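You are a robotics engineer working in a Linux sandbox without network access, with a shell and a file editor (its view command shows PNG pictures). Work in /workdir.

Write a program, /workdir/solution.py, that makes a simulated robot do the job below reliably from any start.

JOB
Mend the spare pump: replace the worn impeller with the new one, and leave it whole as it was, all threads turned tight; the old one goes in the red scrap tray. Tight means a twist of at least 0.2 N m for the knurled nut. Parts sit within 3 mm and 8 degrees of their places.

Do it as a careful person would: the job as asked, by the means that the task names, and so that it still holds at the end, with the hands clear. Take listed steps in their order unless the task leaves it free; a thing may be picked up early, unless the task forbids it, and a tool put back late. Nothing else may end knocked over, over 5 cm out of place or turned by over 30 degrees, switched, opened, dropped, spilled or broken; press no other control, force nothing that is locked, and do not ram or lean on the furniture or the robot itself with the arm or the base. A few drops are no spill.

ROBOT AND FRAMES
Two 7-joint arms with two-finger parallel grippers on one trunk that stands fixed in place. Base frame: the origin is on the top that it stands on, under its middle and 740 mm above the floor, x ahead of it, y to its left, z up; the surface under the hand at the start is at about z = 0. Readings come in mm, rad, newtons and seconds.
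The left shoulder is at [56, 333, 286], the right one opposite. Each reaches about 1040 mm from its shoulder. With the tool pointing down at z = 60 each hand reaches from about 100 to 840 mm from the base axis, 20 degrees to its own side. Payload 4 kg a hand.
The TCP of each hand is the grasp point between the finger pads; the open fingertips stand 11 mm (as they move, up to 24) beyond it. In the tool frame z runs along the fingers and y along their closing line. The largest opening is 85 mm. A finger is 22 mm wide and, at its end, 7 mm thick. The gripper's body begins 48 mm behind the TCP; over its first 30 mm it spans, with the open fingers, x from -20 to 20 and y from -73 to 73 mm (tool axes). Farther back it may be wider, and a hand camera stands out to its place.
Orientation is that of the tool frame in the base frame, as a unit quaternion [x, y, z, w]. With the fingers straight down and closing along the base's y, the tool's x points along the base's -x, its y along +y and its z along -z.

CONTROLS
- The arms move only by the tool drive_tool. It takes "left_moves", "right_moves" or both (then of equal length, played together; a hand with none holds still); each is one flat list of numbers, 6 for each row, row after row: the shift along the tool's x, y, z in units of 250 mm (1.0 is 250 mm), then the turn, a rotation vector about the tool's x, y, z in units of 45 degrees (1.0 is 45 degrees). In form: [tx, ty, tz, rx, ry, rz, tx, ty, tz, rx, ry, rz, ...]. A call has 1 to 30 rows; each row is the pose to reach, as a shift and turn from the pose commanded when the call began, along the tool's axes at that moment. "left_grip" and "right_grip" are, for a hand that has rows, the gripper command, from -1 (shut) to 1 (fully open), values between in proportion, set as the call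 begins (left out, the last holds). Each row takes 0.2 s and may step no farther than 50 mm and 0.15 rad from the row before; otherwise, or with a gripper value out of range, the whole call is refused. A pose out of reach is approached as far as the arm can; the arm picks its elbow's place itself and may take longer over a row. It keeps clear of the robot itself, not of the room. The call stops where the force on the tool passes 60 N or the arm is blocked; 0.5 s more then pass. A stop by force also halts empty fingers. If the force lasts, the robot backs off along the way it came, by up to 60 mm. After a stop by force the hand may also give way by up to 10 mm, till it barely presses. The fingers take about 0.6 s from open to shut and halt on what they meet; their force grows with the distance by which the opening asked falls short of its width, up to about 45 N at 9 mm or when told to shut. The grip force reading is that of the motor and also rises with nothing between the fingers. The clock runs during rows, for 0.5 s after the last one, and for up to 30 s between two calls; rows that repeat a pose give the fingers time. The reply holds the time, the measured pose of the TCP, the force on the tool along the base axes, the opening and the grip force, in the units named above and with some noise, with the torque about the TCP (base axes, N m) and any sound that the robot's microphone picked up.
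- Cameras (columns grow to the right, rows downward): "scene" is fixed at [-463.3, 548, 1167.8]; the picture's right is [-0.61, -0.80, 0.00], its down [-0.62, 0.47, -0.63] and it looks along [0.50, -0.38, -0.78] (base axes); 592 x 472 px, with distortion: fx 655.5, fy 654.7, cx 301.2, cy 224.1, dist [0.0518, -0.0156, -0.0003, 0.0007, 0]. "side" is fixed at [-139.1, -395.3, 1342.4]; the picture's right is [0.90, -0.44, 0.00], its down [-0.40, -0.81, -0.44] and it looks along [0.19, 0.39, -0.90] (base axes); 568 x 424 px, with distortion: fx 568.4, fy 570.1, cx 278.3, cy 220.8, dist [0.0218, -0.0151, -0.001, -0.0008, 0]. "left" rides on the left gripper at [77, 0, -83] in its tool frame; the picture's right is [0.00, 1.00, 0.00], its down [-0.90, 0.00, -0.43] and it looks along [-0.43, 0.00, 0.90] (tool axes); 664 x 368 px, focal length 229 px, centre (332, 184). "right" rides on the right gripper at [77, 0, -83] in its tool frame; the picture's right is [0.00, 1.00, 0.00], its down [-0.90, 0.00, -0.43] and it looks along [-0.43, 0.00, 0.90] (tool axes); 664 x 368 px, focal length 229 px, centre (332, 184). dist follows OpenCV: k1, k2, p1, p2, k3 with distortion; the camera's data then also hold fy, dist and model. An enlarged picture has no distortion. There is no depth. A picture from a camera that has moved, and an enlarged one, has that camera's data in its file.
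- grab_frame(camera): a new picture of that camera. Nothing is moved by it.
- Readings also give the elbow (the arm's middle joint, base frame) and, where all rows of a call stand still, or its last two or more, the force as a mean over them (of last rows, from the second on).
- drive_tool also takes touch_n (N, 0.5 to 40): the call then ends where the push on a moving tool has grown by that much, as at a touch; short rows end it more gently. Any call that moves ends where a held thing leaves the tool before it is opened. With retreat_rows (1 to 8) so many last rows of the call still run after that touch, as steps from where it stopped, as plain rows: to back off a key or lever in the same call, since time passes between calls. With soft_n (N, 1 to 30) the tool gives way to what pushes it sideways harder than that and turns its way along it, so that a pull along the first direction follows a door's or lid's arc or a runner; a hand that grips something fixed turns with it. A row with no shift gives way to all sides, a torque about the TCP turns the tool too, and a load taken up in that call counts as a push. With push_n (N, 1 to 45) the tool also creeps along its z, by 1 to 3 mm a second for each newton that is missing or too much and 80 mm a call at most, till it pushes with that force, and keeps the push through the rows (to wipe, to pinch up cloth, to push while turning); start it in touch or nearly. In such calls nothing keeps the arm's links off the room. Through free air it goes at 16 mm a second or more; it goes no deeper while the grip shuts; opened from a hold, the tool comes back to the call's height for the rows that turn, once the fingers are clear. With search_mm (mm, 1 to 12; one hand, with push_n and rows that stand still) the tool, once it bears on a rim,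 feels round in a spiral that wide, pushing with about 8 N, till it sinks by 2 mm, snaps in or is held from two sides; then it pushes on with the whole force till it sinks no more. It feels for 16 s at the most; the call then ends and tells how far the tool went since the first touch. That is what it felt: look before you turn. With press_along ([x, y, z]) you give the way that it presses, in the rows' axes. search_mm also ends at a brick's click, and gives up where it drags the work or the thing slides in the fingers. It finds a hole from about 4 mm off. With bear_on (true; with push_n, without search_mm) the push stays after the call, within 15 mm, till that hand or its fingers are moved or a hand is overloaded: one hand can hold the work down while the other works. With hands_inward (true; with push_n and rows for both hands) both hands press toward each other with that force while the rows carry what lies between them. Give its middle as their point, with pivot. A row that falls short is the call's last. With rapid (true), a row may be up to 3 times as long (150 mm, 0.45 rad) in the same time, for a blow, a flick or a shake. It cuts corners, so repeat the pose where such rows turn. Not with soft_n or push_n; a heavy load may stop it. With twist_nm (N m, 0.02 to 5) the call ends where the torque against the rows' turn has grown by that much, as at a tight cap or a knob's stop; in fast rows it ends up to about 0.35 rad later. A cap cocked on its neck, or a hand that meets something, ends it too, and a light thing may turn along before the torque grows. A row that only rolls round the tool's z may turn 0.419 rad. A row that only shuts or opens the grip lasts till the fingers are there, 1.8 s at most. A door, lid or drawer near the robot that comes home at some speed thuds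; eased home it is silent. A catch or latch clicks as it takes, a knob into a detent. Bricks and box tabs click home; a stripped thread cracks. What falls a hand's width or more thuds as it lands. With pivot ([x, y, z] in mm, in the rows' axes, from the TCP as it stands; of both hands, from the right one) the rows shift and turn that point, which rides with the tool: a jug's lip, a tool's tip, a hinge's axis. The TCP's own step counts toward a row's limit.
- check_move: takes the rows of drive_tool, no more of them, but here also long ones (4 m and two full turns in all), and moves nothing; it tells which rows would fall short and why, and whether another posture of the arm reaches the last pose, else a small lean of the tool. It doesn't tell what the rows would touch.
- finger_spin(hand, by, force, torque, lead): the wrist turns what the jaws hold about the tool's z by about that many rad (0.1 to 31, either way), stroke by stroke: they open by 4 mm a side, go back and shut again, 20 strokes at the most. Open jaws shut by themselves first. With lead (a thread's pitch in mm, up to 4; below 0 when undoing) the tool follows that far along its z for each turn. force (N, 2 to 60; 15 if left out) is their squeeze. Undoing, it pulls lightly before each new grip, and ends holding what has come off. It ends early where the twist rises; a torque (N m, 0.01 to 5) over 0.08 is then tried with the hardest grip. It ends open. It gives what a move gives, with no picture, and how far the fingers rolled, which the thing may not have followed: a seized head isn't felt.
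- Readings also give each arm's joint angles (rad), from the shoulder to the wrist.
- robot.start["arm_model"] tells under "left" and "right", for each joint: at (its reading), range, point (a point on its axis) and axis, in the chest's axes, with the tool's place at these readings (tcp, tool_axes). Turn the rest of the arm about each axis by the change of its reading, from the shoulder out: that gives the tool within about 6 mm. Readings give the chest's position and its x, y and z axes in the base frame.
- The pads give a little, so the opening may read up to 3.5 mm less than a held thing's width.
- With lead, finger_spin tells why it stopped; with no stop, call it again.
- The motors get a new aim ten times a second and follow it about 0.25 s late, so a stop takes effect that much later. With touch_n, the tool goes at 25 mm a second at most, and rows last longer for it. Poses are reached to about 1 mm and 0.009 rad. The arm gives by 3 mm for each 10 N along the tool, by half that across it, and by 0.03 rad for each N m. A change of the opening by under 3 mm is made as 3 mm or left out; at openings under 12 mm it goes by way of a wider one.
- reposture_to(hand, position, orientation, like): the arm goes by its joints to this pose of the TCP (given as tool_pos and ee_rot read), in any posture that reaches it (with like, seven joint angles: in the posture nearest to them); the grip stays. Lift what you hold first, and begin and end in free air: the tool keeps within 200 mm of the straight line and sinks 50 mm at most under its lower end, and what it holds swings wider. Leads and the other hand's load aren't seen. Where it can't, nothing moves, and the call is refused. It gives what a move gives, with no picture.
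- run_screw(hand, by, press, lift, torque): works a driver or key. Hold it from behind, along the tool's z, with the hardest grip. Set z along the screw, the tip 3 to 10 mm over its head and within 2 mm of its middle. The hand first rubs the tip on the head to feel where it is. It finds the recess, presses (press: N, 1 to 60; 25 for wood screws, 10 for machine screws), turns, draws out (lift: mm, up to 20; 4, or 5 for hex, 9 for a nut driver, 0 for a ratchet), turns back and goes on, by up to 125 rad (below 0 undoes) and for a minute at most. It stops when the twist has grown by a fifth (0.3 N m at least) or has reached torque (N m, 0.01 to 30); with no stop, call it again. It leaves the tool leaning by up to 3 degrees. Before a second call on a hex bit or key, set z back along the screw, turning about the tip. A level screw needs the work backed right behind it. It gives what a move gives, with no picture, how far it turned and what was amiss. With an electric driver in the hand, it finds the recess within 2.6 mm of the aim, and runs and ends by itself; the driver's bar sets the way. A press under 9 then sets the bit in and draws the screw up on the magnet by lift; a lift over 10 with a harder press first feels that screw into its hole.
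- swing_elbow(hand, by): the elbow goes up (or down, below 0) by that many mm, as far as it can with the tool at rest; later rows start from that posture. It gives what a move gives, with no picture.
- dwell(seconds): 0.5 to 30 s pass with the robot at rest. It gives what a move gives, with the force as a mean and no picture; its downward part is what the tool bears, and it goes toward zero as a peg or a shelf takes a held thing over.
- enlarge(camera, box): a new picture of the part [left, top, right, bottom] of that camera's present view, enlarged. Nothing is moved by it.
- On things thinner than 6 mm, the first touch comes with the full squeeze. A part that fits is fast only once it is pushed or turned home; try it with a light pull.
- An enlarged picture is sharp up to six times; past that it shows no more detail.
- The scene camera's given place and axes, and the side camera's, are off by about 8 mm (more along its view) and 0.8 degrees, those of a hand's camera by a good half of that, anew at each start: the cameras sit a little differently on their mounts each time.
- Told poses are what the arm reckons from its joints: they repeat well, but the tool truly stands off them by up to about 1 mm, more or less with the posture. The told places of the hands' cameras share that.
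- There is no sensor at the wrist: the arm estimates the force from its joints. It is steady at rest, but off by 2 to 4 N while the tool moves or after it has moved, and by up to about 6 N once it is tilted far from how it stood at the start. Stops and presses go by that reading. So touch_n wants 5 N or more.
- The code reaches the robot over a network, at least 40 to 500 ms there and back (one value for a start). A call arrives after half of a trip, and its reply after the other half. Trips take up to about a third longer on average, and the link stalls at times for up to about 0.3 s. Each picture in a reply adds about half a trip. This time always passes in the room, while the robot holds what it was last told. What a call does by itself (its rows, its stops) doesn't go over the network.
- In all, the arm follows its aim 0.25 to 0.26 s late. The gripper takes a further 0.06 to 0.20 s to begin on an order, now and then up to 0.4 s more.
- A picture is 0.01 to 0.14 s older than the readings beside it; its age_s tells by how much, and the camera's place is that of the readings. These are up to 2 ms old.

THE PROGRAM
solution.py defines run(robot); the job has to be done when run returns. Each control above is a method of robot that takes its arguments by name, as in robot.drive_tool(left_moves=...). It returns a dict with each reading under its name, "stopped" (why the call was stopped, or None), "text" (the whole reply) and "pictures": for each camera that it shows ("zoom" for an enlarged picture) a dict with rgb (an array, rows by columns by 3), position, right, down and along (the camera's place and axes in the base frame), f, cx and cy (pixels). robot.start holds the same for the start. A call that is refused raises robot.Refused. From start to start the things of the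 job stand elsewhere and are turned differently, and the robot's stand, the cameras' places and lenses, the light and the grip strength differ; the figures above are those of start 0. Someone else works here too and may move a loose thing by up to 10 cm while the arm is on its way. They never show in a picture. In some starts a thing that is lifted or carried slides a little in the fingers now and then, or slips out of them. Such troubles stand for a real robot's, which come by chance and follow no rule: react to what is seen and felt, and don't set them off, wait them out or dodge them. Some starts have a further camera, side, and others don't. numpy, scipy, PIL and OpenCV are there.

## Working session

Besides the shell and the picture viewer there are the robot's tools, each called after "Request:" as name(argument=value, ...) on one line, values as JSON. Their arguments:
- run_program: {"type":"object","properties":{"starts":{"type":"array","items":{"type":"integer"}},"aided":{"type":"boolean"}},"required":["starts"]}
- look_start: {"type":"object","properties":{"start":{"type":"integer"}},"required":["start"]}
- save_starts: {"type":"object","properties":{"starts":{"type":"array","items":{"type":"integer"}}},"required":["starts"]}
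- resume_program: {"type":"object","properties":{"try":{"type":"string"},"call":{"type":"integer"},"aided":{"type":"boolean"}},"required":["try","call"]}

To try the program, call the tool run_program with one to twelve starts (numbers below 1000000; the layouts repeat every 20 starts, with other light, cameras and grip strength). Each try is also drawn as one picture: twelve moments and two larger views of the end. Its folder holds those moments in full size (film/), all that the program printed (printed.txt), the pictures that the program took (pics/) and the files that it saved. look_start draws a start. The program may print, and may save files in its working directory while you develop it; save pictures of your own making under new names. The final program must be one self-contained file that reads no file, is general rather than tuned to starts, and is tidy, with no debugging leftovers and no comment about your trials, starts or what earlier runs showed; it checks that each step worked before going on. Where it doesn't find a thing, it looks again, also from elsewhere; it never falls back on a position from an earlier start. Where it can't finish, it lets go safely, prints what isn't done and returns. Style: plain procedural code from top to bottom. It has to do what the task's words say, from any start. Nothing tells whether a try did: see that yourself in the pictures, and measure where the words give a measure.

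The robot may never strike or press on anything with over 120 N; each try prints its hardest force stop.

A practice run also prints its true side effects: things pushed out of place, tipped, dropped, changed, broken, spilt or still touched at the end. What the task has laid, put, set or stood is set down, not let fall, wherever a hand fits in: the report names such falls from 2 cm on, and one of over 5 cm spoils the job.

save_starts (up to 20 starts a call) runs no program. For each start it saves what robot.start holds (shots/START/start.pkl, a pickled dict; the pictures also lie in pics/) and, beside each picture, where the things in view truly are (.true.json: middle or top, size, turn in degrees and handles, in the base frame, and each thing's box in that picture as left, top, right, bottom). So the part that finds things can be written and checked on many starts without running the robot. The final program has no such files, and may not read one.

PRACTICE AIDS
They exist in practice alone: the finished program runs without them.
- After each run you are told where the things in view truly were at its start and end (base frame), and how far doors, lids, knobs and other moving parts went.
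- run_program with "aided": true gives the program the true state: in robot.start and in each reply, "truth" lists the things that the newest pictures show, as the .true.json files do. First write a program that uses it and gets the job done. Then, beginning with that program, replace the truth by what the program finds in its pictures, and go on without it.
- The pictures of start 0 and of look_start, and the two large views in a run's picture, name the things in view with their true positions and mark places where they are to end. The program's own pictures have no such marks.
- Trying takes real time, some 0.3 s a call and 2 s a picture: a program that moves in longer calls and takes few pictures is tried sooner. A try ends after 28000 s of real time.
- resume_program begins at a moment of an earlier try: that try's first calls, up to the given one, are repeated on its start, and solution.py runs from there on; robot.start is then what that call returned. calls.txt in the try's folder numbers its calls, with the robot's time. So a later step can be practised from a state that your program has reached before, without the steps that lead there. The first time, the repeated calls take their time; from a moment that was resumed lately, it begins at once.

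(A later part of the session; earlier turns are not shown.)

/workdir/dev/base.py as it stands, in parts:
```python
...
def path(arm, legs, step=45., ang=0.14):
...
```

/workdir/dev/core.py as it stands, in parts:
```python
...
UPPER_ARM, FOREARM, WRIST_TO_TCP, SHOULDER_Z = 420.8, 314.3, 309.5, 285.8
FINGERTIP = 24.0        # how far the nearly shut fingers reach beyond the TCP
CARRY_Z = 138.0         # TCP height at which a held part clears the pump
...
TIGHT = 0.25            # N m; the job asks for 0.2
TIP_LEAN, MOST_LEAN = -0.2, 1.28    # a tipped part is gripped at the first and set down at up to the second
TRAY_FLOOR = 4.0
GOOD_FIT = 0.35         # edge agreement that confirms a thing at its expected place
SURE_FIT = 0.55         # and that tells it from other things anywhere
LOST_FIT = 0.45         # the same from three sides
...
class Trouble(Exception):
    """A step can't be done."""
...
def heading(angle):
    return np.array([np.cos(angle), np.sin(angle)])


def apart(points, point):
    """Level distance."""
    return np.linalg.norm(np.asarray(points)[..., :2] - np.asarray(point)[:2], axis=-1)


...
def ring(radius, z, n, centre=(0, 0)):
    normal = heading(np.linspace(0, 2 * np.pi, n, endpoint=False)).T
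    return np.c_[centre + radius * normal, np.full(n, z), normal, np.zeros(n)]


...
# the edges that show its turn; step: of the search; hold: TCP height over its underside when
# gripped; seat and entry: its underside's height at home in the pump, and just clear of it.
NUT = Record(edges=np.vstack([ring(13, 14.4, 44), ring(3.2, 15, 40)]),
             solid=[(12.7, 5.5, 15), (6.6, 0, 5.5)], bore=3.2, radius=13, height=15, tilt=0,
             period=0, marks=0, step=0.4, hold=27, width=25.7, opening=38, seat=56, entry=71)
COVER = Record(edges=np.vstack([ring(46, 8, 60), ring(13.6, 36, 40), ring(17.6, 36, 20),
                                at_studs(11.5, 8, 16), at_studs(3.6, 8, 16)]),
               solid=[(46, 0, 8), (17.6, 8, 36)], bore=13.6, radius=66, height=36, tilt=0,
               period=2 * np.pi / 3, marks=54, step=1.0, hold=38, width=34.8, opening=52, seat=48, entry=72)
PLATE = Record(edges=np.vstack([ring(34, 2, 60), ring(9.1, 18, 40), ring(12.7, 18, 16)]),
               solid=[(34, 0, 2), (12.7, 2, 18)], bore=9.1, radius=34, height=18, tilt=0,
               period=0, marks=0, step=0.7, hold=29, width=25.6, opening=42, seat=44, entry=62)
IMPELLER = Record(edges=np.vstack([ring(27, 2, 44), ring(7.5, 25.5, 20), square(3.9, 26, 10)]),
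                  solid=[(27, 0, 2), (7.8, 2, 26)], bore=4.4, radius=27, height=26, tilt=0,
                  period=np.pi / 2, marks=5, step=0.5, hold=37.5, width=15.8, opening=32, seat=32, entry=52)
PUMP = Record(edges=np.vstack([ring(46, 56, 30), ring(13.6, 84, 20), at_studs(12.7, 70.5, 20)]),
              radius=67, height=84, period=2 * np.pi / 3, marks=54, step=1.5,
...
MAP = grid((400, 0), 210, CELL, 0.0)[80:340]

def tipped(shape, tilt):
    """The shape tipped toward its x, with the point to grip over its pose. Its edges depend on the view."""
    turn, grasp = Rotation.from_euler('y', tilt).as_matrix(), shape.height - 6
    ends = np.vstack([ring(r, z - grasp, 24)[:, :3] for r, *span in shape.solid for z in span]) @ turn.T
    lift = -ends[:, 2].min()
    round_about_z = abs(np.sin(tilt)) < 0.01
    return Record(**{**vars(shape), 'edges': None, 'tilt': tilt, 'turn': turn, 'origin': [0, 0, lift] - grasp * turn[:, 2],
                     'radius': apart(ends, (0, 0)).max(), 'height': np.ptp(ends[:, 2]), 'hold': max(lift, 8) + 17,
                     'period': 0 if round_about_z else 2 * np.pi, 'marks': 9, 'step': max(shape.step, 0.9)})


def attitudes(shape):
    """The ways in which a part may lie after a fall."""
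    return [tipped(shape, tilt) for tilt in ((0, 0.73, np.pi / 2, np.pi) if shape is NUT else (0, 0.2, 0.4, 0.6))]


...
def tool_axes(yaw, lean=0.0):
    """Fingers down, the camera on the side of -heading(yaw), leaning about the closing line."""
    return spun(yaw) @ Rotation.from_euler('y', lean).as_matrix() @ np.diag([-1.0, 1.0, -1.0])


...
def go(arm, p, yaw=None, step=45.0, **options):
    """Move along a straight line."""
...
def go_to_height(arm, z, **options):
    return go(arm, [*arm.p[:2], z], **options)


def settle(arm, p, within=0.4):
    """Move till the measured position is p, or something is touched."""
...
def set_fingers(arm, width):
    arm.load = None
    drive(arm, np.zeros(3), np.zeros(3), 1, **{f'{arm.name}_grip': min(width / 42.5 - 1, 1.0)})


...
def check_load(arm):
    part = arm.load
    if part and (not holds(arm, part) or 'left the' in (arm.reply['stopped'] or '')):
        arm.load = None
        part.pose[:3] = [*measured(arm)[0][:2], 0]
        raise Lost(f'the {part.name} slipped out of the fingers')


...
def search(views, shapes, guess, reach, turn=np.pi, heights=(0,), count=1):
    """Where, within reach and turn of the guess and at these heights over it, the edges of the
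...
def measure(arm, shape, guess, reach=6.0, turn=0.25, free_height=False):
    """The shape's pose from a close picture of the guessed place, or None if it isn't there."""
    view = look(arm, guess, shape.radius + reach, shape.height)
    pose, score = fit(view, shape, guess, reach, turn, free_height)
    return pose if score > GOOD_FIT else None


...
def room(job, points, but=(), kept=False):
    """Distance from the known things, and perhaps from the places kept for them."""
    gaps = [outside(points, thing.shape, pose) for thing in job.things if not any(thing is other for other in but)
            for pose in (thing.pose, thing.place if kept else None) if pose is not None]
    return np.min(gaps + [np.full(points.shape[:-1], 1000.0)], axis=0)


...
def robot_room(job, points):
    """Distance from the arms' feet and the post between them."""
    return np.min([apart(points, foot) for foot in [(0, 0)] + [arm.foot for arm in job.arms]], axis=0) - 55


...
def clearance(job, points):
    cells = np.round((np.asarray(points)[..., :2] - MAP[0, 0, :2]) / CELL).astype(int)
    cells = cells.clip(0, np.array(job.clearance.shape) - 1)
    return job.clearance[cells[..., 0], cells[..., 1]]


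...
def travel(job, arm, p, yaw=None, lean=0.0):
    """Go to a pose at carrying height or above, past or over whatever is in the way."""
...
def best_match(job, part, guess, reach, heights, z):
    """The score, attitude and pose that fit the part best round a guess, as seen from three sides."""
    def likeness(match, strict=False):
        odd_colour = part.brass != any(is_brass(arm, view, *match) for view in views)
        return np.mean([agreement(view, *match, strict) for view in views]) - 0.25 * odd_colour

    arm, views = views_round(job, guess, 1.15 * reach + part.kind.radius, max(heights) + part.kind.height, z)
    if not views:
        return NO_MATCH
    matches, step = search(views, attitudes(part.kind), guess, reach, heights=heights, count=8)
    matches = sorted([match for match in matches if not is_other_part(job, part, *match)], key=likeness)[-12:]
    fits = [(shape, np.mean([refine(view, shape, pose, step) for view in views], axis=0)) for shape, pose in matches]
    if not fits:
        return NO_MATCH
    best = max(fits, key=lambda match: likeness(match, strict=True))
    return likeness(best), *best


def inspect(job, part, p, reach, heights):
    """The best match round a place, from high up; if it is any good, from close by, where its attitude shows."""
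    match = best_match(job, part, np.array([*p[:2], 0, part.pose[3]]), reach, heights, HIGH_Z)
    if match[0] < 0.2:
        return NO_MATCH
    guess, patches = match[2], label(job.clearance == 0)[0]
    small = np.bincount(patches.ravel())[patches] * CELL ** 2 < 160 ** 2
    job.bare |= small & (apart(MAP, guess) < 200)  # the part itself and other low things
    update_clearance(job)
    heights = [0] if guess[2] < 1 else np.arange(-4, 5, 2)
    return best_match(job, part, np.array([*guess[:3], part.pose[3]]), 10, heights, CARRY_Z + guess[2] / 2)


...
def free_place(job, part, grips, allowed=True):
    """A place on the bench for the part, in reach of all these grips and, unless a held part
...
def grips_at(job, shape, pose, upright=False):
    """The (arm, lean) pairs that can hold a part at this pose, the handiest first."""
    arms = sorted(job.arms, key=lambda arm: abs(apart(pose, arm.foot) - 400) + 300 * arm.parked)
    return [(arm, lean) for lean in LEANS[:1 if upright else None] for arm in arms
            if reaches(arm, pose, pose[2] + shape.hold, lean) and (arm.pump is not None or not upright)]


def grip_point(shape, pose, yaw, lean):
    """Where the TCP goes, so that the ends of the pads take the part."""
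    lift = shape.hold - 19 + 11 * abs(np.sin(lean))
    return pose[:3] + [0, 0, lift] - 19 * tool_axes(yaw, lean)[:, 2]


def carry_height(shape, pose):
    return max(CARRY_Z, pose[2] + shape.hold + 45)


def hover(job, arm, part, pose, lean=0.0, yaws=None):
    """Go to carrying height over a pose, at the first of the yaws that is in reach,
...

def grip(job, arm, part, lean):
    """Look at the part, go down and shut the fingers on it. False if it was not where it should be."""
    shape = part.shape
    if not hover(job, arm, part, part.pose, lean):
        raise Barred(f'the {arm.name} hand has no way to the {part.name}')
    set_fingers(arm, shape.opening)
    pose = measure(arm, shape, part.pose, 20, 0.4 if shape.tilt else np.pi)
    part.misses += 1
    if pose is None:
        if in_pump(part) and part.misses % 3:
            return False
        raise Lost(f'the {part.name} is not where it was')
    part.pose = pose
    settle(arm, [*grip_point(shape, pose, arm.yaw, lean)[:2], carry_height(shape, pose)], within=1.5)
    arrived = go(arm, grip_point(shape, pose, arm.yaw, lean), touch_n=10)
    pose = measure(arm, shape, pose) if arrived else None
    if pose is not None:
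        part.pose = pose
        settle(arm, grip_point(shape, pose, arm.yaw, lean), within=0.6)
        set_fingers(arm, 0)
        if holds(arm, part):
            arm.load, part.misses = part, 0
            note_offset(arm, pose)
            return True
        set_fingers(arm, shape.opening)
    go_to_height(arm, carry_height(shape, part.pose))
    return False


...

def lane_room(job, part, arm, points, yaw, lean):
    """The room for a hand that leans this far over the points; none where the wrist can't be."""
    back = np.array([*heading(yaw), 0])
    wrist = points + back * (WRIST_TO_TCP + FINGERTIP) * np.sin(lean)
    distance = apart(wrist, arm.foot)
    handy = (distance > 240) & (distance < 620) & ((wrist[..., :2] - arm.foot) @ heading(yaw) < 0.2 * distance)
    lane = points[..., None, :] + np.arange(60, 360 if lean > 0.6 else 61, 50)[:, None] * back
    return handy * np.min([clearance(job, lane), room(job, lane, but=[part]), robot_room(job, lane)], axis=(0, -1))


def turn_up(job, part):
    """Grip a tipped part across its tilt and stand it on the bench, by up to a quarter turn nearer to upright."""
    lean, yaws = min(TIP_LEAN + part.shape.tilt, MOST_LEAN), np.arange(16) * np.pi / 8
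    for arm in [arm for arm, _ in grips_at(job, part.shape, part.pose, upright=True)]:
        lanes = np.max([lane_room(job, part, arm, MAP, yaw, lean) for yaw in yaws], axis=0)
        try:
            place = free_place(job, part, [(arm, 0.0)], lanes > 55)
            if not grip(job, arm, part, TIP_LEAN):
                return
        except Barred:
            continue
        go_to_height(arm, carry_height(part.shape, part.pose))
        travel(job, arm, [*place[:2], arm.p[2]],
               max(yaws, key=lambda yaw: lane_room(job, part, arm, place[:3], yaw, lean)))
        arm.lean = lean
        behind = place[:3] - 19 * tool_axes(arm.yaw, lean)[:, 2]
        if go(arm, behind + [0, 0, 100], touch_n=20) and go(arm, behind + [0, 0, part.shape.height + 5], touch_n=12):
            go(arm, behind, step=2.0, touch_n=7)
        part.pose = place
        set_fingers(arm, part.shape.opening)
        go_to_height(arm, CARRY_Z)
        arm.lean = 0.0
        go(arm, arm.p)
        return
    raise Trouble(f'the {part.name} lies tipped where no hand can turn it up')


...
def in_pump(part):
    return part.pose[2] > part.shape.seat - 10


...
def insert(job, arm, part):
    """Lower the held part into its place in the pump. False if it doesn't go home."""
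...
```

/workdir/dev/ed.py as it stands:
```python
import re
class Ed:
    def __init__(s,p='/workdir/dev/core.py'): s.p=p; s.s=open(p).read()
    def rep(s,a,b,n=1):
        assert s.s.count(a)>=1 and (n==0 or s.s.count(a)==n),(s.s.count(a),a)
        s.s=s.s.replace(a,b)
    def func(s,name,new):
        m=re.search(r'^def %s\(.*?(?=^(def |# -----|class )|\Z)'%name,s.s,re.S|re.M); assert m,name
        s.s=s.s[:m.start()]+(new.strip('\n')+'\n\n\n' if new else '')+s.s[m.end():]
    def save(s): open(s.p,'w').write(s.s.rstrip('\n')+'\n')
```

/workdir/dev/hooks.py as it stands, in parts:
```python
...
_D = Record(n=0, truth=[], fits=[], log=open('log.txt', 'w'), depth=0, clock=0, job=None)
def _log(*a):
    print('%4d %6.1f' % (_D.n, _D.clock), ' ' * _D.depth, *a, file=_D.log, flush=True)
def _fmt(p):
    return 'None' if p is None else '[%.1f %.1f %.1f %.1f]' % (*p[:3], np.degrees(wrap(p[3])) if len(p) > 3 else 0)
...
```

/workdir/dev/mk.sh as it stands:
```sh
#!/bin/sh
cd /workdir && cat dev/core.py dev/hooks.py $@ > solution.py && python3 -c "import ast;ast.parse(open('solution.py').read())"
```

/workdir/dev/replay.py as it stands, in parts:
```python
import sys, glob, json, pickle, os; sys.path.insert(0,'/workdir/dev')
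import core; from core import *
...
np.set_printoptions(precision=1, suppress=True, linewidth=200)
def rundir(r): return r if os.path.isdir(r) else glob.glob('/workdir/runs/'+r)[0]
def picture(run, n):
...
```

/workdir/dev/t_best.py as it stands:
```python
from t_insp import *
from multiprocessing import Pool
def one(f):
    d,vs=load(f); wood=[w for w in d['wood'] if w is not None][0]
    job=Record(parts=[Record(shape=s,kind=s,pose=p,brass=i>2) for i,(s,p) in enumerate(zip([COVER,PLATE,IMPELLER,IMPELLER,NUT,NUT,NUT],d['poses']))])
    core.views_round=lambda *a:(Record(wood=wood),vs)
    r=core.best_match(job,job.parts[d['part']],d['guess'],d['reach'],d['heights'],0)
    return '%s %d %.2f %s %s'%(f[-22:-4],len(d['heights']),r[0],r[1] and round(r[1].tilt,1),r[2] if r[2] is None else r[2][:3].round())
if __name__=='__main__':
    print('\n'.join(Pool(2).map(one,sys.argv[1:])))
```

```bash
cd /workdir/dev && cat > /tmp/e.py <<'E'
import sys; sys.path.insert(0,'/workdir/dev')
from ed import Ed
e=Ed()
e.rep("TIP_LEAN, MOST_LEAN = -0.2, 1.28    # a tipped part is gripped at the first and set down at up to the second\n",
"TIP_LEAN = -0.2         # of the hand that grips a tipped part\nLEAST_LEAN, MOST_LEAN = -0.65, 1.28     # at which the camera and the wrist still clear the bench\n")
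e.rep("# gripped; seat and entry: its underside's height at home in the pump, and just clear of it.",
"# gripped; seat and entry: its underside's height at home in the pump, and just clear of it;\n# tilts: at which it may come to rest after a fall.")
e.rep("radius=13, height=15, tilt=0,\n","radius=13, height=15,\n             tilt=0, tilts=(0, 0.73, np.pi / 2, np.pi),\n")
e.rep("radius=66, height=36, tilt=0,\n","radius=66, height=36,\n               tilt=0, tilts=(0, 0.2, 0.4, 0.6),\n")
e.rep("radius=34, height=18, tilt=0,\n","radius=34, height=18,\n               tilt=0, tilts=(0, 0.2, 0.4, 0.6, 1.4, 2.7, np.pi),\n")
e.rep("radius=27, height=26, tilt=0,\n","radius=27, height=26,\n                  tilt=0, tilts=(0, 0.2, 0.4, 0.6, 1.4, 1.85, 2.3),\n")
e.func('tipped','''def tipped(shape, tilt):
    """The shape tipped toward its x, with the point to grip over its pose: its neck or, if that
    is underneath, its rim. Its edges depend on the view."""
    by_rim = shape is not NUT and tilt > 1
    grasp, width = (1, 2 * shape.radius) if by_rim else (shape.height - 6, shape.width)
    turn = Rotation.from_euler('y', tilt).as_matrix()
    ends = np.vstack([ring(r, z - grasp, 24)[:, :3] for r, *span in shape.solid for z in span]) @ turn.T
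    lift = -ends[:, 2].min()
    changes = dict(edges=None, tilt=tilt, turn=turn, origin=[0, 0, lift] - grasp * turn[:, 2],
                   radius=apart(ends, (0, 0)).max(), height=np.ptp(ends[:, 2]), hold=max(lift, 8) + 17,
                   width=width, opening=shape.opening - shape.width + width, step=max(shape.step, 0.9),
                   period=0 if abs(np.sin(tilt)) < 0.01 else 2 * np.pi, marks=9)
    return Record(**{**vars(shape), **changes})
''')
e.func('attitudes','')
e.rep("    matches, step = search(views, attitudes(part.kind), guess,","    shapes = [tipped(part.kind, tilt) for tilt in part.kind.tilts]\n    matches, step = search(views, shapes, guess,")
e.rep("    heights = [0] if guess[2] < 1 else np.arange(-4, 5, 2)\n","    heights = [height for height in range(-4, 5, 2) if guess[2] + height > -1]\n")
e.func('grip_point','''def grip_point(shape, pose, yaw, lean):
    """Where the TCP goes, so that the ends of the pads take the part. Wide open fingers are shorter."""
    lift = shape.hold - 19 + 11 * abs(np.sin(lean))
    return pose[:3] + [0, 0, lift] - (19 if shape.width < 40 else 8) * tool_axes(yaw, lean)[:, 2]
''')
e.rep("def grip(job, arm, part, lean):","def grip(job, arm, part, lean, yaws=None):")
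e.rep("if not hover(job, arm, part, part.pose, lean):","if not hover(job, arm, part, part.pose, lean, yaws):")
e.rep("""    part.pose = pose
    settle(arm, [*grip_point(shape, pose, arm.yaw, lean)[:2], carry_height(shape, pose)], within=1.5)
    arrived = go(arm, grip_point(shape, pose, arm.yaw, lean), touch_n=10)
    pose = measure(arm, shape, pose) if arrived else None
    if pose is not None:
""","""    part.pose, p = pose, grip_point(shape, pose, arm.yaw, lean)
    settle(arm, [*p[:2], carry_height(shape, pose)], within=1.5)
    pose = measure(arm, shape, pose) if go(arm, p, touch_n=10) else None
    if pose is None and shape.tilt and arm.p[2] < p[2] + 8:
        pose = part.pose
    if pose is not None:
""")
e.func('lane_room','''def best_lane(job, part, arm, points, lean):
    """The room for a hand that leans this far over the points, and the yaw at which it has most."""
    yaws, rooms = np.arange(16) * np.pi / 8, []
    lengths = np.arange(60, 360, 50) if lean > 0.6 else np.array([60] if lean > -0.4 else [-60, -110])
    for yaw in yaws:
        back = np.array([*heading(yaw), 0])
        wrist = points + back * (WRIST_TO_TCP + FINGERTIP) * np.sin(lean)
        distance = apart(wrist, arm.foot)
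        handy = (distance > 240) & (distance < 620) & ((wrist[..., :2] - arm.foot) @ heading(yaw) < 0.2 * distance)
        lane = points[..., None, :] + lengths[:, None] * back
        gaps = np.min([clearance(job, lane), room(job, lane, but=[part]), robot_room(job, lane)], axis=(0, -1))
        rooms.append(handy * np.minimum(gaps, clearance(job, wrist)))
    return np.max(rooms, axis=0), yaws[np.argmax(rooms, axis=0)]


def set_down_leaning(job, arm, place, lean):
    """Bring the held part down on the bench with the hand leaning this far, and draw the hand back."""
    part = arm.load
    go_to_height(arm, carry_height(part.shape, part.pose))
    travel(job, arm, [*place[:2], arm.p[2]], best_lane(job, part, arm, place[:3], lean)[1])
    arm.lean = lean
    along = tool_axes(arm.yaw, lean)[:, 2]
    behind = place[:3] - 15 * along
    if go(arm, behind + [0, 0, 100], touch_n=20) and go(arm, behind + [0, 0, part.shape.height + 10], touch_n=12):
        go(arm, behind, step=2.0, touch_n=7)
    part.pose = place
    set_fingers(arm, part.shape.opening)
    go(arm, arm.p - 45 * along, touch_n=15)
    go_to_height(arm, CARRY_Z)
    arm.lean = 0.0
    go(arm, arm.p)
''')
e.func('turn_up','''def turn_up(job, part):
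    """Grip a tipped part across its tilt and stand it on the bench, by up to a quarter turn nearer
    to upright. An upturned plate would fall back from that: it is set down as it is and taken
    again with the hand leaning the other way."""
    leans = [LEAST_LEAN] if part.kind is PLATE and part.shape.tilt > 3 else []
    leans.append(min(TIP_LEAN + part.shape.tilt, MOST_LEAN))
    for arm, _ in grips_at(job, part.shape, part.pose, upright=True):
        with suppress(Barred):
            lanes = np.min([best_lane(job, part, arm, MAP, lean)[0] for lean in leans], axis=0)
            place = free_place(job, part, [(arm, 0.0)], lanes > 55)
            if grip(job, arm, part, TIP_LEAN) and len(leans) > 1:
                set_down_leaning(job, arm, place, TIP_LEAN)
                grip(job, arm, part, LEAST_LEAN, [best_lane(job, part, arm, place[:3], LEAST_LEAN)[1]])
            if arm.load:
                set_down_leaning(job, arm, place, leans[-1])
            return
    raise Trouble(f'the {part.name} lies tipped where no hand can turn it up')
''')
e.save()
E
python3 /tmp/e.py; grep -n "attitudes\|lane_room" core.py; sed -n '/^def tipped/,/^def make_arm/p' core.py | tail -12; cat >> replay.py <<'E'
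E
sed -i 's/^def rundir/def attitudes(s): return [tipped(s,t) for t in s.tilts]\ndef rundir/' replay.py
python3 t_best.py ../runs/027_start60/insp_03{6,7}?.pkl ../runs/027_start77/insp_04{6,7,8}?.pkl ../runs/027_start76/insp_04{0,1}?.pkl
```

```text
    ends = np.vstack([ring(r, z - grasp, 24)[:, :3] for r, *span in shape.solid for z in span]) @ turn.T
    lift = -ends[:, 2].min()
    changes = dict(edges=None, tilt=tilt, turn=turn, origin=[0, 0, lift] - grasp * turn[:, 2],
                   radius=apart(ends, (0, 0)).max(), height=np.ptp(ends[:, 2]), hold=max(lift, 8) + 17,
                   width=width, opening=shape.opening - shape.width + width, step=max(shape.step, 0.9),
                   period=0 if abs(np.sin(tilt)) < 0.01 else 2 * np.pi, marks=9)
    return Record(**{**vars(shape), **changes})


# ---------------------------------------------------------------- arm motion

def make_arm(robot, name):
_start60/insp_0363 1 0.87 3.1 [ 255. -120.    0.]
_start60/insp_0369 1 0.78 3.1 [ 256. -120.    0.]
_start60/insp_0378 18 0.61 2.7 [210.  55.  24.]
_start77/insp_0467 1 0.49 1.4 [258.  56.   0.]
_start77/insp_0473 1 0.32 0.6 [205.  53.   0.]
_start77/insp_0482 18 0.56 1.9 [207.  39.  36.]
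_start77/insp_0488 5 0.55 1.9 [208.  39.  34.]
_start76/insp_0408 1 0.83 3.1 [252. -80.   0.]
_start76/insp_0414 1 0.81 3.1 [252. -79.  -0.]
```

```bash
cd /workdir/dev && cat > /tmp/e.py <<'E'
import sys; sys.path.insert(0,'/workdir/dev')
from ed import Ed
e=Ed()
e.rep("LOST_FIT = 0.45         # the same from three sides\n","")
e.rep("SURE_FIT = 0.55 ","SURE_FIT = 0.55 ")
e.rep("best[0] > LOST_FIT and","best[0] > SURE_FIT + 0.05 and")
e.save()
E
python3 /tmp/e.py; cat > x_drop.py <<'E'
_hop, _grip = hop, grip
_X = Record(rng=None, plan=None, due=False)
def grip(job, arm, part, lean, yaws=None):
    inside = in_pump(part)
    r = _grip(job, arm, part, lean, yaws)
    if _X.rng is None:
        _X.rng = np.random.default_rng(int(abs(arm.robot.start['left_tool_pos'][0] * 10 + arm.robot.start['right_tool_pos'][1] * 1000)))
        _X.plan = {('pump cover', bool(_X.rng.integers(2))), ('wear plate', True), ('worn impeller', True), ('new impeller', False)}
    if r and not part.shape.tilt:
        _X.due = (part.name, inside) in _X.plan; _X.plan.discard((part.name, inside))
    return r
def hop(arm, p, yaw, lean=0.0):
    if arm.load and _X.due:
        if apart(arm.p, _D.job.pump.pose) < 30 or apart(p, _D.job.pump.pose) < 30:
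            _X.due = False
            far = arm.p if apart(arm.p, _D.job.pump.pose) > 30 else np.array(p[:3])
            c = np.array([*_D.job.pump.pose[:2], CARRY_Z])
            go(arm, c + (far - c) / apart(far, c) * min(_X.rng.uniform(5, 110), apart(far, c)))
            part = arm.load
            set_fingers(arm, part.shape.opening)
            _log('DROP', part.name, _fmt(arm.p), apart(arm.p, c).round())
            set_fingers(arm, 0); arm.load = part; check_load(arm)
    _hop(arm, p, yaw, lean)
E
./mk.sh dev/x_drop.py
```

```text
(no output)
```

Request:
run_program(starts=[80,81,82,83,84,85,87,89], aided=true)

```text
start 80: the program ran to its end; ended at 3337 s after 889 calls; force stops 0; side effects: none; picture: runs/028_start80/film.png
truly, at the start (base frame, mm): new impeller middle [49.0, 183.0, 13.0], turned 33.0 degrees; wear plate middle [210.0, 50.0, 53.0], turned -90.0 degrees; pump cover middle [200.0, 50.0, 66.0], turned -90.0 degrees; knurled nut middle [237.0, 3.0, 63.0], turned -90.0 degrees; knurled nut middle [237.0, 97.0, 63.0], turned -90.0 degrees; knurled nut middle [156.0, 50.0, 63.0], turned -90.0 degrees; red scrap tray top [190.0, -220.0, 4.0], turned -90.0 degrees; leaflet middle [499.0, 138.0, 133.0], turned -86.0 degrees; parts box middle [560.0, 490.0, 58.0], turned -85.0 degrees; scrap tray middle [190.0, -220.0, 15.0], turned -90.0 degrees
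truly, at the end (base frame, mm): new impeller middle [49.0, 183.0, 13.0], turned 33.0 degrees; wear plate middle [191.0, -115.0, 9.0], turned -64.0 degrees; pump cover middle [279.0, 217.0, 18.0], turned -47.0 degrees; knurled nut middle [328.0, -261.0, 8.0], turned 28.0 degrees; knurled nut middle [312.0, -106.0, 8.0], turned 34.0 degrees; knurled nut middle [337.0, -186.0, 8.0], turned 47.0 degrees; worn impeller middle [209.0, -21.0, 17.0], turned 153.0 degrees; red scrap tray top [190.0, -221.0, 4.0], turned -90.0 degrees
Stopped: the worn impeller lies tipped where no hand can turn it up
Not done: scrap the worn impeller; put in the new impeller; put back the wear plate and the cover; tighten the nuts
calls 877 clock 3336.5

start 81: the program ran to its end; ended at 2263 s after 712 calls; force stops 0; side effects: pump worn was dropped, not set down; picture: runs/028_start81/film.png
truly, at the start (base frame, mm): new impeller middle [51.0, 122.0, 13.0], turned -166.0 degrees; wear plate middle [160.0, 200.0, 53.0], turned -90.0 degrees; pump cover middle [150.0, 200.0, 66.0], turned -90.0 degrees; knurled nut middle [187.0, 153.0, 63.0], turned -90.0 degrees; knurled nut middle [187.0, 247.0, 63.0], turned -90.0 degrees; knurled nut middle [106.0, 200.0, 63.0], turned -90.0 degrees; red scrap tray top [140.0, -70.0, 4.0], turned -90.0 degrees; leaflet middle [462.0, 185.0, 133.0], turned -81.0 degrees; parts box middle [510.0, 640.0, 58.0], turned -85.0 degrees; scrap tray middle [140.0, -70.0, 15.0], turned -90.0 degrees
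truly, at the end (base frame, mm): new impeller middle [51.0, 122.0, 13.0], turned -166.0 degrees; wear plate middle [186.0, 29.0, 9.0], turned -128.0 degrees; pump cover middle [321.0, -135.0, 18.0], turned 105.0 degrees; knurled nut middle [356.0, -276.0, 8.0], turned -6.0 degrees; knurled nut middle [263.0, 44.0, 8.0], turned -1.0 degrees; knurled nut middle [276.0, -28.0, 8.0], turned 33.0 degrees; worn impeller middle [164.0, 115.0, 13.0], turned 141.0 degrees; red scrap tray top [140.0, -70.0, 4.0], turned -90.0 degrees
Stopped: the worn impeller lies tipped where no hand can turn it up
Not done: scrap the worn impeller; put in the new impeller; put back the wear plate and the cover; tighten the nuts
calls 694 clock 2262.8

start 82: the program ran to its end; ended at 2143 s after 665 calls; force stops 0; side effects: pump worn was dropped, not set down; picture: runs/028_start82/film.png
truly, at the start (base frame, mm): new impeller middle [205.0, 99.0, 13.0], turned -63.0 degrees; wear plate middle [260.0, -200.0, 53.0], turned -90.0 degrees; pump cover middle [250.0, -200.0, 66.0], turned -90.0 degrees; knurled nut middle [287.0, -247.0, 63.0], turned -90.0 degrees; knurled nut middle [287.0, -153.0, 63.0], turned -90.0 degrees; knurled nut middle [206.0, -200.0, 63.0], turned -90.0 degrees; worn impeller middle [260.0, -200.0, 45.0], turned -90.0 degrees; red scrap tray top [240.0, -470.0, 4.0], turned -90.0 degrees; leaflet middle [568.0, -263.0, 133.0], turned -100.0 degrees; scrap tray middle [240.0, -470.0, 15.0], turned -90.0 degrees; parts box middle [610.0, 240.0, 58.0], turned -85.0 degrees
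truly, at the end (base frame, mm): new impeller middle [205.0, 99.0, 13.0], turned -63.0 degrees; wear plate middle [340.0, 93.0, 9.0], turned 7.0 degrees; pump cover middle [255.0, -32.0, 18.0], turned -31.0 degrees; knurled nut middle [388.0, -63.0, 8.0], turned 33.0 degrees; knurled nut middle [144.0, -83.0, 8.0], turned 21.0 degrees; knurled nut middle [392.0, 21.0, 8.0], turned 16.0 degrees; worn impeller middle [216.0, -90.0, 18.0], turned -89.0 degrees; red scrap tray top [240.0, -470.0, 4.0], turned -90.0 degrees
Stopped: the worn impeller lies tipped where no hand can turn it up
Not done: scrap the worn impeller; put in the new impeller; put back the wear plate and the cover; tighten the nuts
calls 655 clock 2142.7

start 83: the program ran to its end; ended at 1050 s after 424 calls; force stops 0; side effects: none; picture: runs/028_start83/film.png
truly, at the start (base frame, mm): new impeller middle [142.0, 188.0, 13.0], turned 124.0 degrees; wear plate middle [210.0, 50.0, 53.0], turned -90.0 degrees; pump cover middle [200.0, 50.0, 66.0], turned -90.0 degrees; knurled nut middle [237.0, 3.0, 63.0], turned -90.0 degrees; knurled nut middle [237.0, 97.0, 63.0], turned -90.0 degrees; knurled nut middle [156.0, 50.0, 63.0], turned -90.0 degrees; worn impeller middle [210.0, 50.0, 45.0], turned -90.0 degrees; red scrap tray top [190.0, -220.0, 4.0], turned -90.0 degrees; leaflet middle [520.0, -39.0, 133.0], turned -90.0 degrees; parts box middle [560.0, 490.0, 58.0], turned -85.0 degrees; scrap tray middle [190.0, -220.0, 15.0], turned -90.0 degrees
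truly, at the end (base frame, mm): 
Stopped: it found no way there; nothing moved
The left hand could not be cleared: it found no way there; nothing moved
Not done: open the pump; scrap the worn impeller; put in the new impeller; put back the wear plate and the cover; tighten the nuts
calls 422 clock 1050.0

start 84: the program ran to its end; ended at 1823 s after 569 calls; force stops 0; side effects: pump worn was dropped, not set down; picture: runs/028_start84/film.png
truly, at the start (base frame, mm): new impeller middle [321.0, 176.0, 13.0], turned -171.0 degrees; wear plate middle [210.0, 50.0, 53.0], turned -90.0 degrees; pump cover middle [200.0, 50.0, 66.0], turned -90.0 degrees; knurled nut middle [237.0, 3.0, 63.0], turned -90.0 degrees; knurled nut middle [237.0, 97.0, 63.0], turned -90.0 degrees; knurled nut middle [156.0, 50.0, 63.0], turned -90.0 degrees; worn impeller middle [210.0, 50.0, 45.0], turned -90.0 degrees; red scrap tray top [190.0, -220.0, 4.0], turned -90.0 degrees; leaflet middle [502.0, 4.0, 133.0], turned -95.0 degrees; parts box middle [560.0, 490.0, 58.0], turned -85.0 degrees; scrap tray middle [190.0, -220.0, 15.0], turned -90.0 degrees; thread tape middle [570.0, -430.0, 8.0], turned -90.0 degrees
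truly, at the end (base frame, mm): new impeller middle [321.0, 176.0, 13.0], turned -171.0 degrees; wear plate middle [149.0, -120.0, 9.0], turned 44.0 degrees; pump cover middle [336.0, 300.0, 18.0], turned 26.0 degrees; knurled nut middle [290.0, -126.0, 8.0], turned 13.0 degrees; knurled nut middle [247.0, 165.0, 8.0], turned 52.0 degrees; knurled nut middle [288.0, -64.0, 8.0], turned 25.0 degrees; worn impeller middle [328.0, -118.0, 15.0], turned -126.0 degrees; red scrap tray top [190.0, -220.0, 4.0], turned -90.0 degrees
Stopped: the worn impeller lies tipped where no hand can turn it up
Not done: scrap the worn impeller; put in the new impeller; put back the wear plate and the cover; tighten the nuts
calls 560 clock 1823.3

start 85: the program ran to its end; ended at 983 s after 363 calls; force stops 0; side effects: none; picture: runs/028_start85/film.png
truly, at the start (base frame, mm): new impeller middle [329.0, 434.0, 13.0], turned -163.0 degrees; wear plate middle [210.0, 200.0, 53.0], turned -90.0 degrees; pump cover middle [200.0, 200.0, 66.0], turned -90.0 degrees; knurled nut middle [237.0, 153.0, 63.0], turned -90.0 degrees; knurled nut middle [237.0, 247.0, 63.0], turned -90.0 degrees; knurled nut middle [156.0, 200.0, 63.0], turned -90.0 degrees; worn impeller middle [210.0, 200.0, 45.0], turned -90.0 degrees; red scrap tray top [190.0, -70.0, 4.0], turned -90.0 degrees; leaflet middle [499.0, 197.0, 133.0], turned -93.0 degrees; parts box middle [560.0, 640.0, 58.0], turned -85.0 degrees; scrap tray middle [190.0, -70.0, 15.0], turned -90.0 degrees
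truly, at the end (base frame, mm): new impeller middle [329.0, 434.0, 13.0], turned -163.0 degrees; wear plate middle [195.0, 164.0, 60.0], turned -83.0 degrees; pump cover middle [331.0, -208.0, 18.0], turned -65.0 degrees; knurled nut middle [308.0, -99.0, 8.0], turned -38.0 degrees; knurled nut middle [283.0, 88.0, 8.0], turned 25.0 degrees; knurled nut middle [280.0, 33.0, 8.0], turned 151.0 degrees; worn impeller middle [210.0, 200.0, 45.0], turned -90.0 degrees; red scrap tray top [190.0, -70.0, 4.0], turned -90.0 degrees
Stopped: the wear plate lies tipped where no hand can turn it up
Not done: open the pump; scrap the worn impeller; put in the new impeller; put back the wear plate and the cover; tighten the nuts
calls 363 clock 982.5

start 87: the program ran to its end; ended at 695 s after 278 calls; force stops 0; side effects: none; picture: runs/028_start87/film.png
truly, at the start (base frame, mm): new impeller middle [567.0, 372.0, 13.0], turned -170.0 degrees; wear plate middle [290.0, 134.0, 53.0], turned -135.0 degrees; pump cover middle [283.0, 141.0, 66.0], turned -135.0 degrees; knurled nut middle [276.0, 82.0, 63.0], turned -135.0 degrees; knurled nut middle [342.0, 148.0, 63.0], turned -135.0 degrees; knurled nut middle [252.0, 173.0, 63.0], turned -135.0 degrees; worn impeller middle [290.0, 134.0, 45.0], turned -135.0 degrees; red scrap tray top [209.0, 260.0, 4.0], turned 135.0 degrees; leaflet middle [512.0, -48.0, 133.0], turned -128.0 degrees; scrap tray middle [209.0, 260.0, 15.0], turned 135.0 degrees
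truly, at the end (base frame, mm): new impeller middle [567.0, 372.0, 13.0], turned -170.0 degrees; wear plate middle [290.0, 134.0, 53.0], turned -135.0 degrees; pump cover middle [283.0, 141.0, 66.0], turned -135.0 degrees; knurled nut middle [276.0, 82.0, 63.0], turned -135.0 degrees; knurled nut middle [203.0, -68.0, 8.0], turned -75.0 degrees; knurled nut middle [212.0, 239.0, 12.0], turned 24.0 degrees; worn impeller middle [290.0, 134.0, 45.0], turned -135.0 degrees; red scrap tray top [209.0, 260.0, 4.0], turned 135.0 degrees
Stopped: the knurled nut lies tipped where no hand can turn it up
Not done: open the pump; scrap the worn impeller; put in the new impeller; put back the wear plate and the cover; tighten the nuts
calls 278 clock 695.2

start 89: the program ran to its end; ended at 1588 s after 607 calls; force stops 0; side effects: none; picture: runs/028_start89/film.png
truly, at the start (base frame, mm): new impeller middle [296.0, 102.0, 13.0], turned 48.0 degrees; wear plate middle [325.0, -170.0, 53.0], turned -45.0 degrees; pump cover middle [318.0, -177.0, 66.0], turned -45.0 degrees; knurled nut middle [377.0, -184.0, 63.0], turned -45.0 degrees; knurled nut middle [311.0, -117.0, 63.0], turned -45.0 degrees; knurled nut middle [287.0, -208.0, 63.0], turned -45.0 degrees; worn impeller middle [325.0, -170.0, 45.0], turned -45.0 degrees; red scrap tray top [502.0, -375.0, 4.0], turned -45.0 degrees; leaflet middle [573.0, -28.0, 133.0], turned -55.0 degrees; scrap tray middle [502.0, -375.0, 15.0], turned -45.0 degrees
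truly, at the end (base frame, mm): new impeller middle [296.0, 102.0, 13.0], turned 48.0 degrees; wear plate middle [326.0, -168.0, 53.0], turned -45.0 degrees; pump cover middle [256.0, -103.0, 42.0], turned -51.0 degrees; knurled nut middle [196.0, 92.0, 8.0], turned 127.0 degrees; knurled nut middle [340.0, -337.0, 8.0], turned 33.0 degrees; knurled nut middle [343.0, -421.0, 8.0], turned 27.0 degrees; worn impeller middle [325.0, -169.0, 45.0], turned -45.0 degrees; red scrap tray top [502.0, -375.0, 4.0], turned -45.0 degrees; parts box middle [262.0, 389.0, 58.0], turned -40.0 degrees
Stopped: the pump cover could not be taken off
Not done: open the pump; scrap the worn impeller; put in the new impeller; put back the wear plate and the cover; tighten the nuts
calls 590 clock 1588.2
```

```bash
cd /workdir; wc -l dev/core.py; python3 dev/drops.py '028_*'; ls runs | tail -20
```

```text
1360 dev/core.py
028_start80 Stopped: the worn impeller lies tipped where no hand can turn it up
   294 plate .52@205,58,22:155/X
   338 impeller .69@566,-429,0:11/X miss .52@568,-430,0:11/X FAIL None
028_start81 Stopped: the worn impeller lies tipped where no hand can turn it up
   336 cover .55@160,200,40:0/X .73@312,-137,0:0/0
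   420 plate .48@157,195,26:155/X
   464 impeller .68@518,-278,0:11/X FAIL None
028_start82 Stopped: the worn impeller lies tipped where no hand can turn it up
   317 plate .72@249,-201,50:11/15 .79@340,92,2:0/0
   403 impeller .67@609,-689,4:109/X FAIL None
028_start83 Stopped: it found no way there; nothing moved
   292 cover .44@211,50,40:0/X
   337 plate .49@212,56,28:155/X FAIL None
028_start84 Stopped: the worn impeller lies tipped where no hand can turn it up
   296 plate .48@212,55,28:155/X
   338 impeller .68@561,-443,4:109/X FAIL None
028_start85 Stopped: the wear plate lies tipped where no hand can turn it up
   327 plate .65@196,162,44:11/15 FAIL None
028_start87 Stopped: the knurled nut lies tipped where no hand can turn it up
   228 nut .65@212,240,2:178/180 FAIL None
028_start89 Stopped: the pump cover could not be taken off
   300 cover .53@325,-169,40:0/X miss miss miss miss miss miss miss miss
026_start62
026_start69
027_start60
027_start61
027_start65
027_start68
027_start72
027_start73
027_start74
027_start75
027_start76
027_start77
028_start80
028_start81
028_start82
028_start83
028_start84
028_start85
028_start87
028_start89
```

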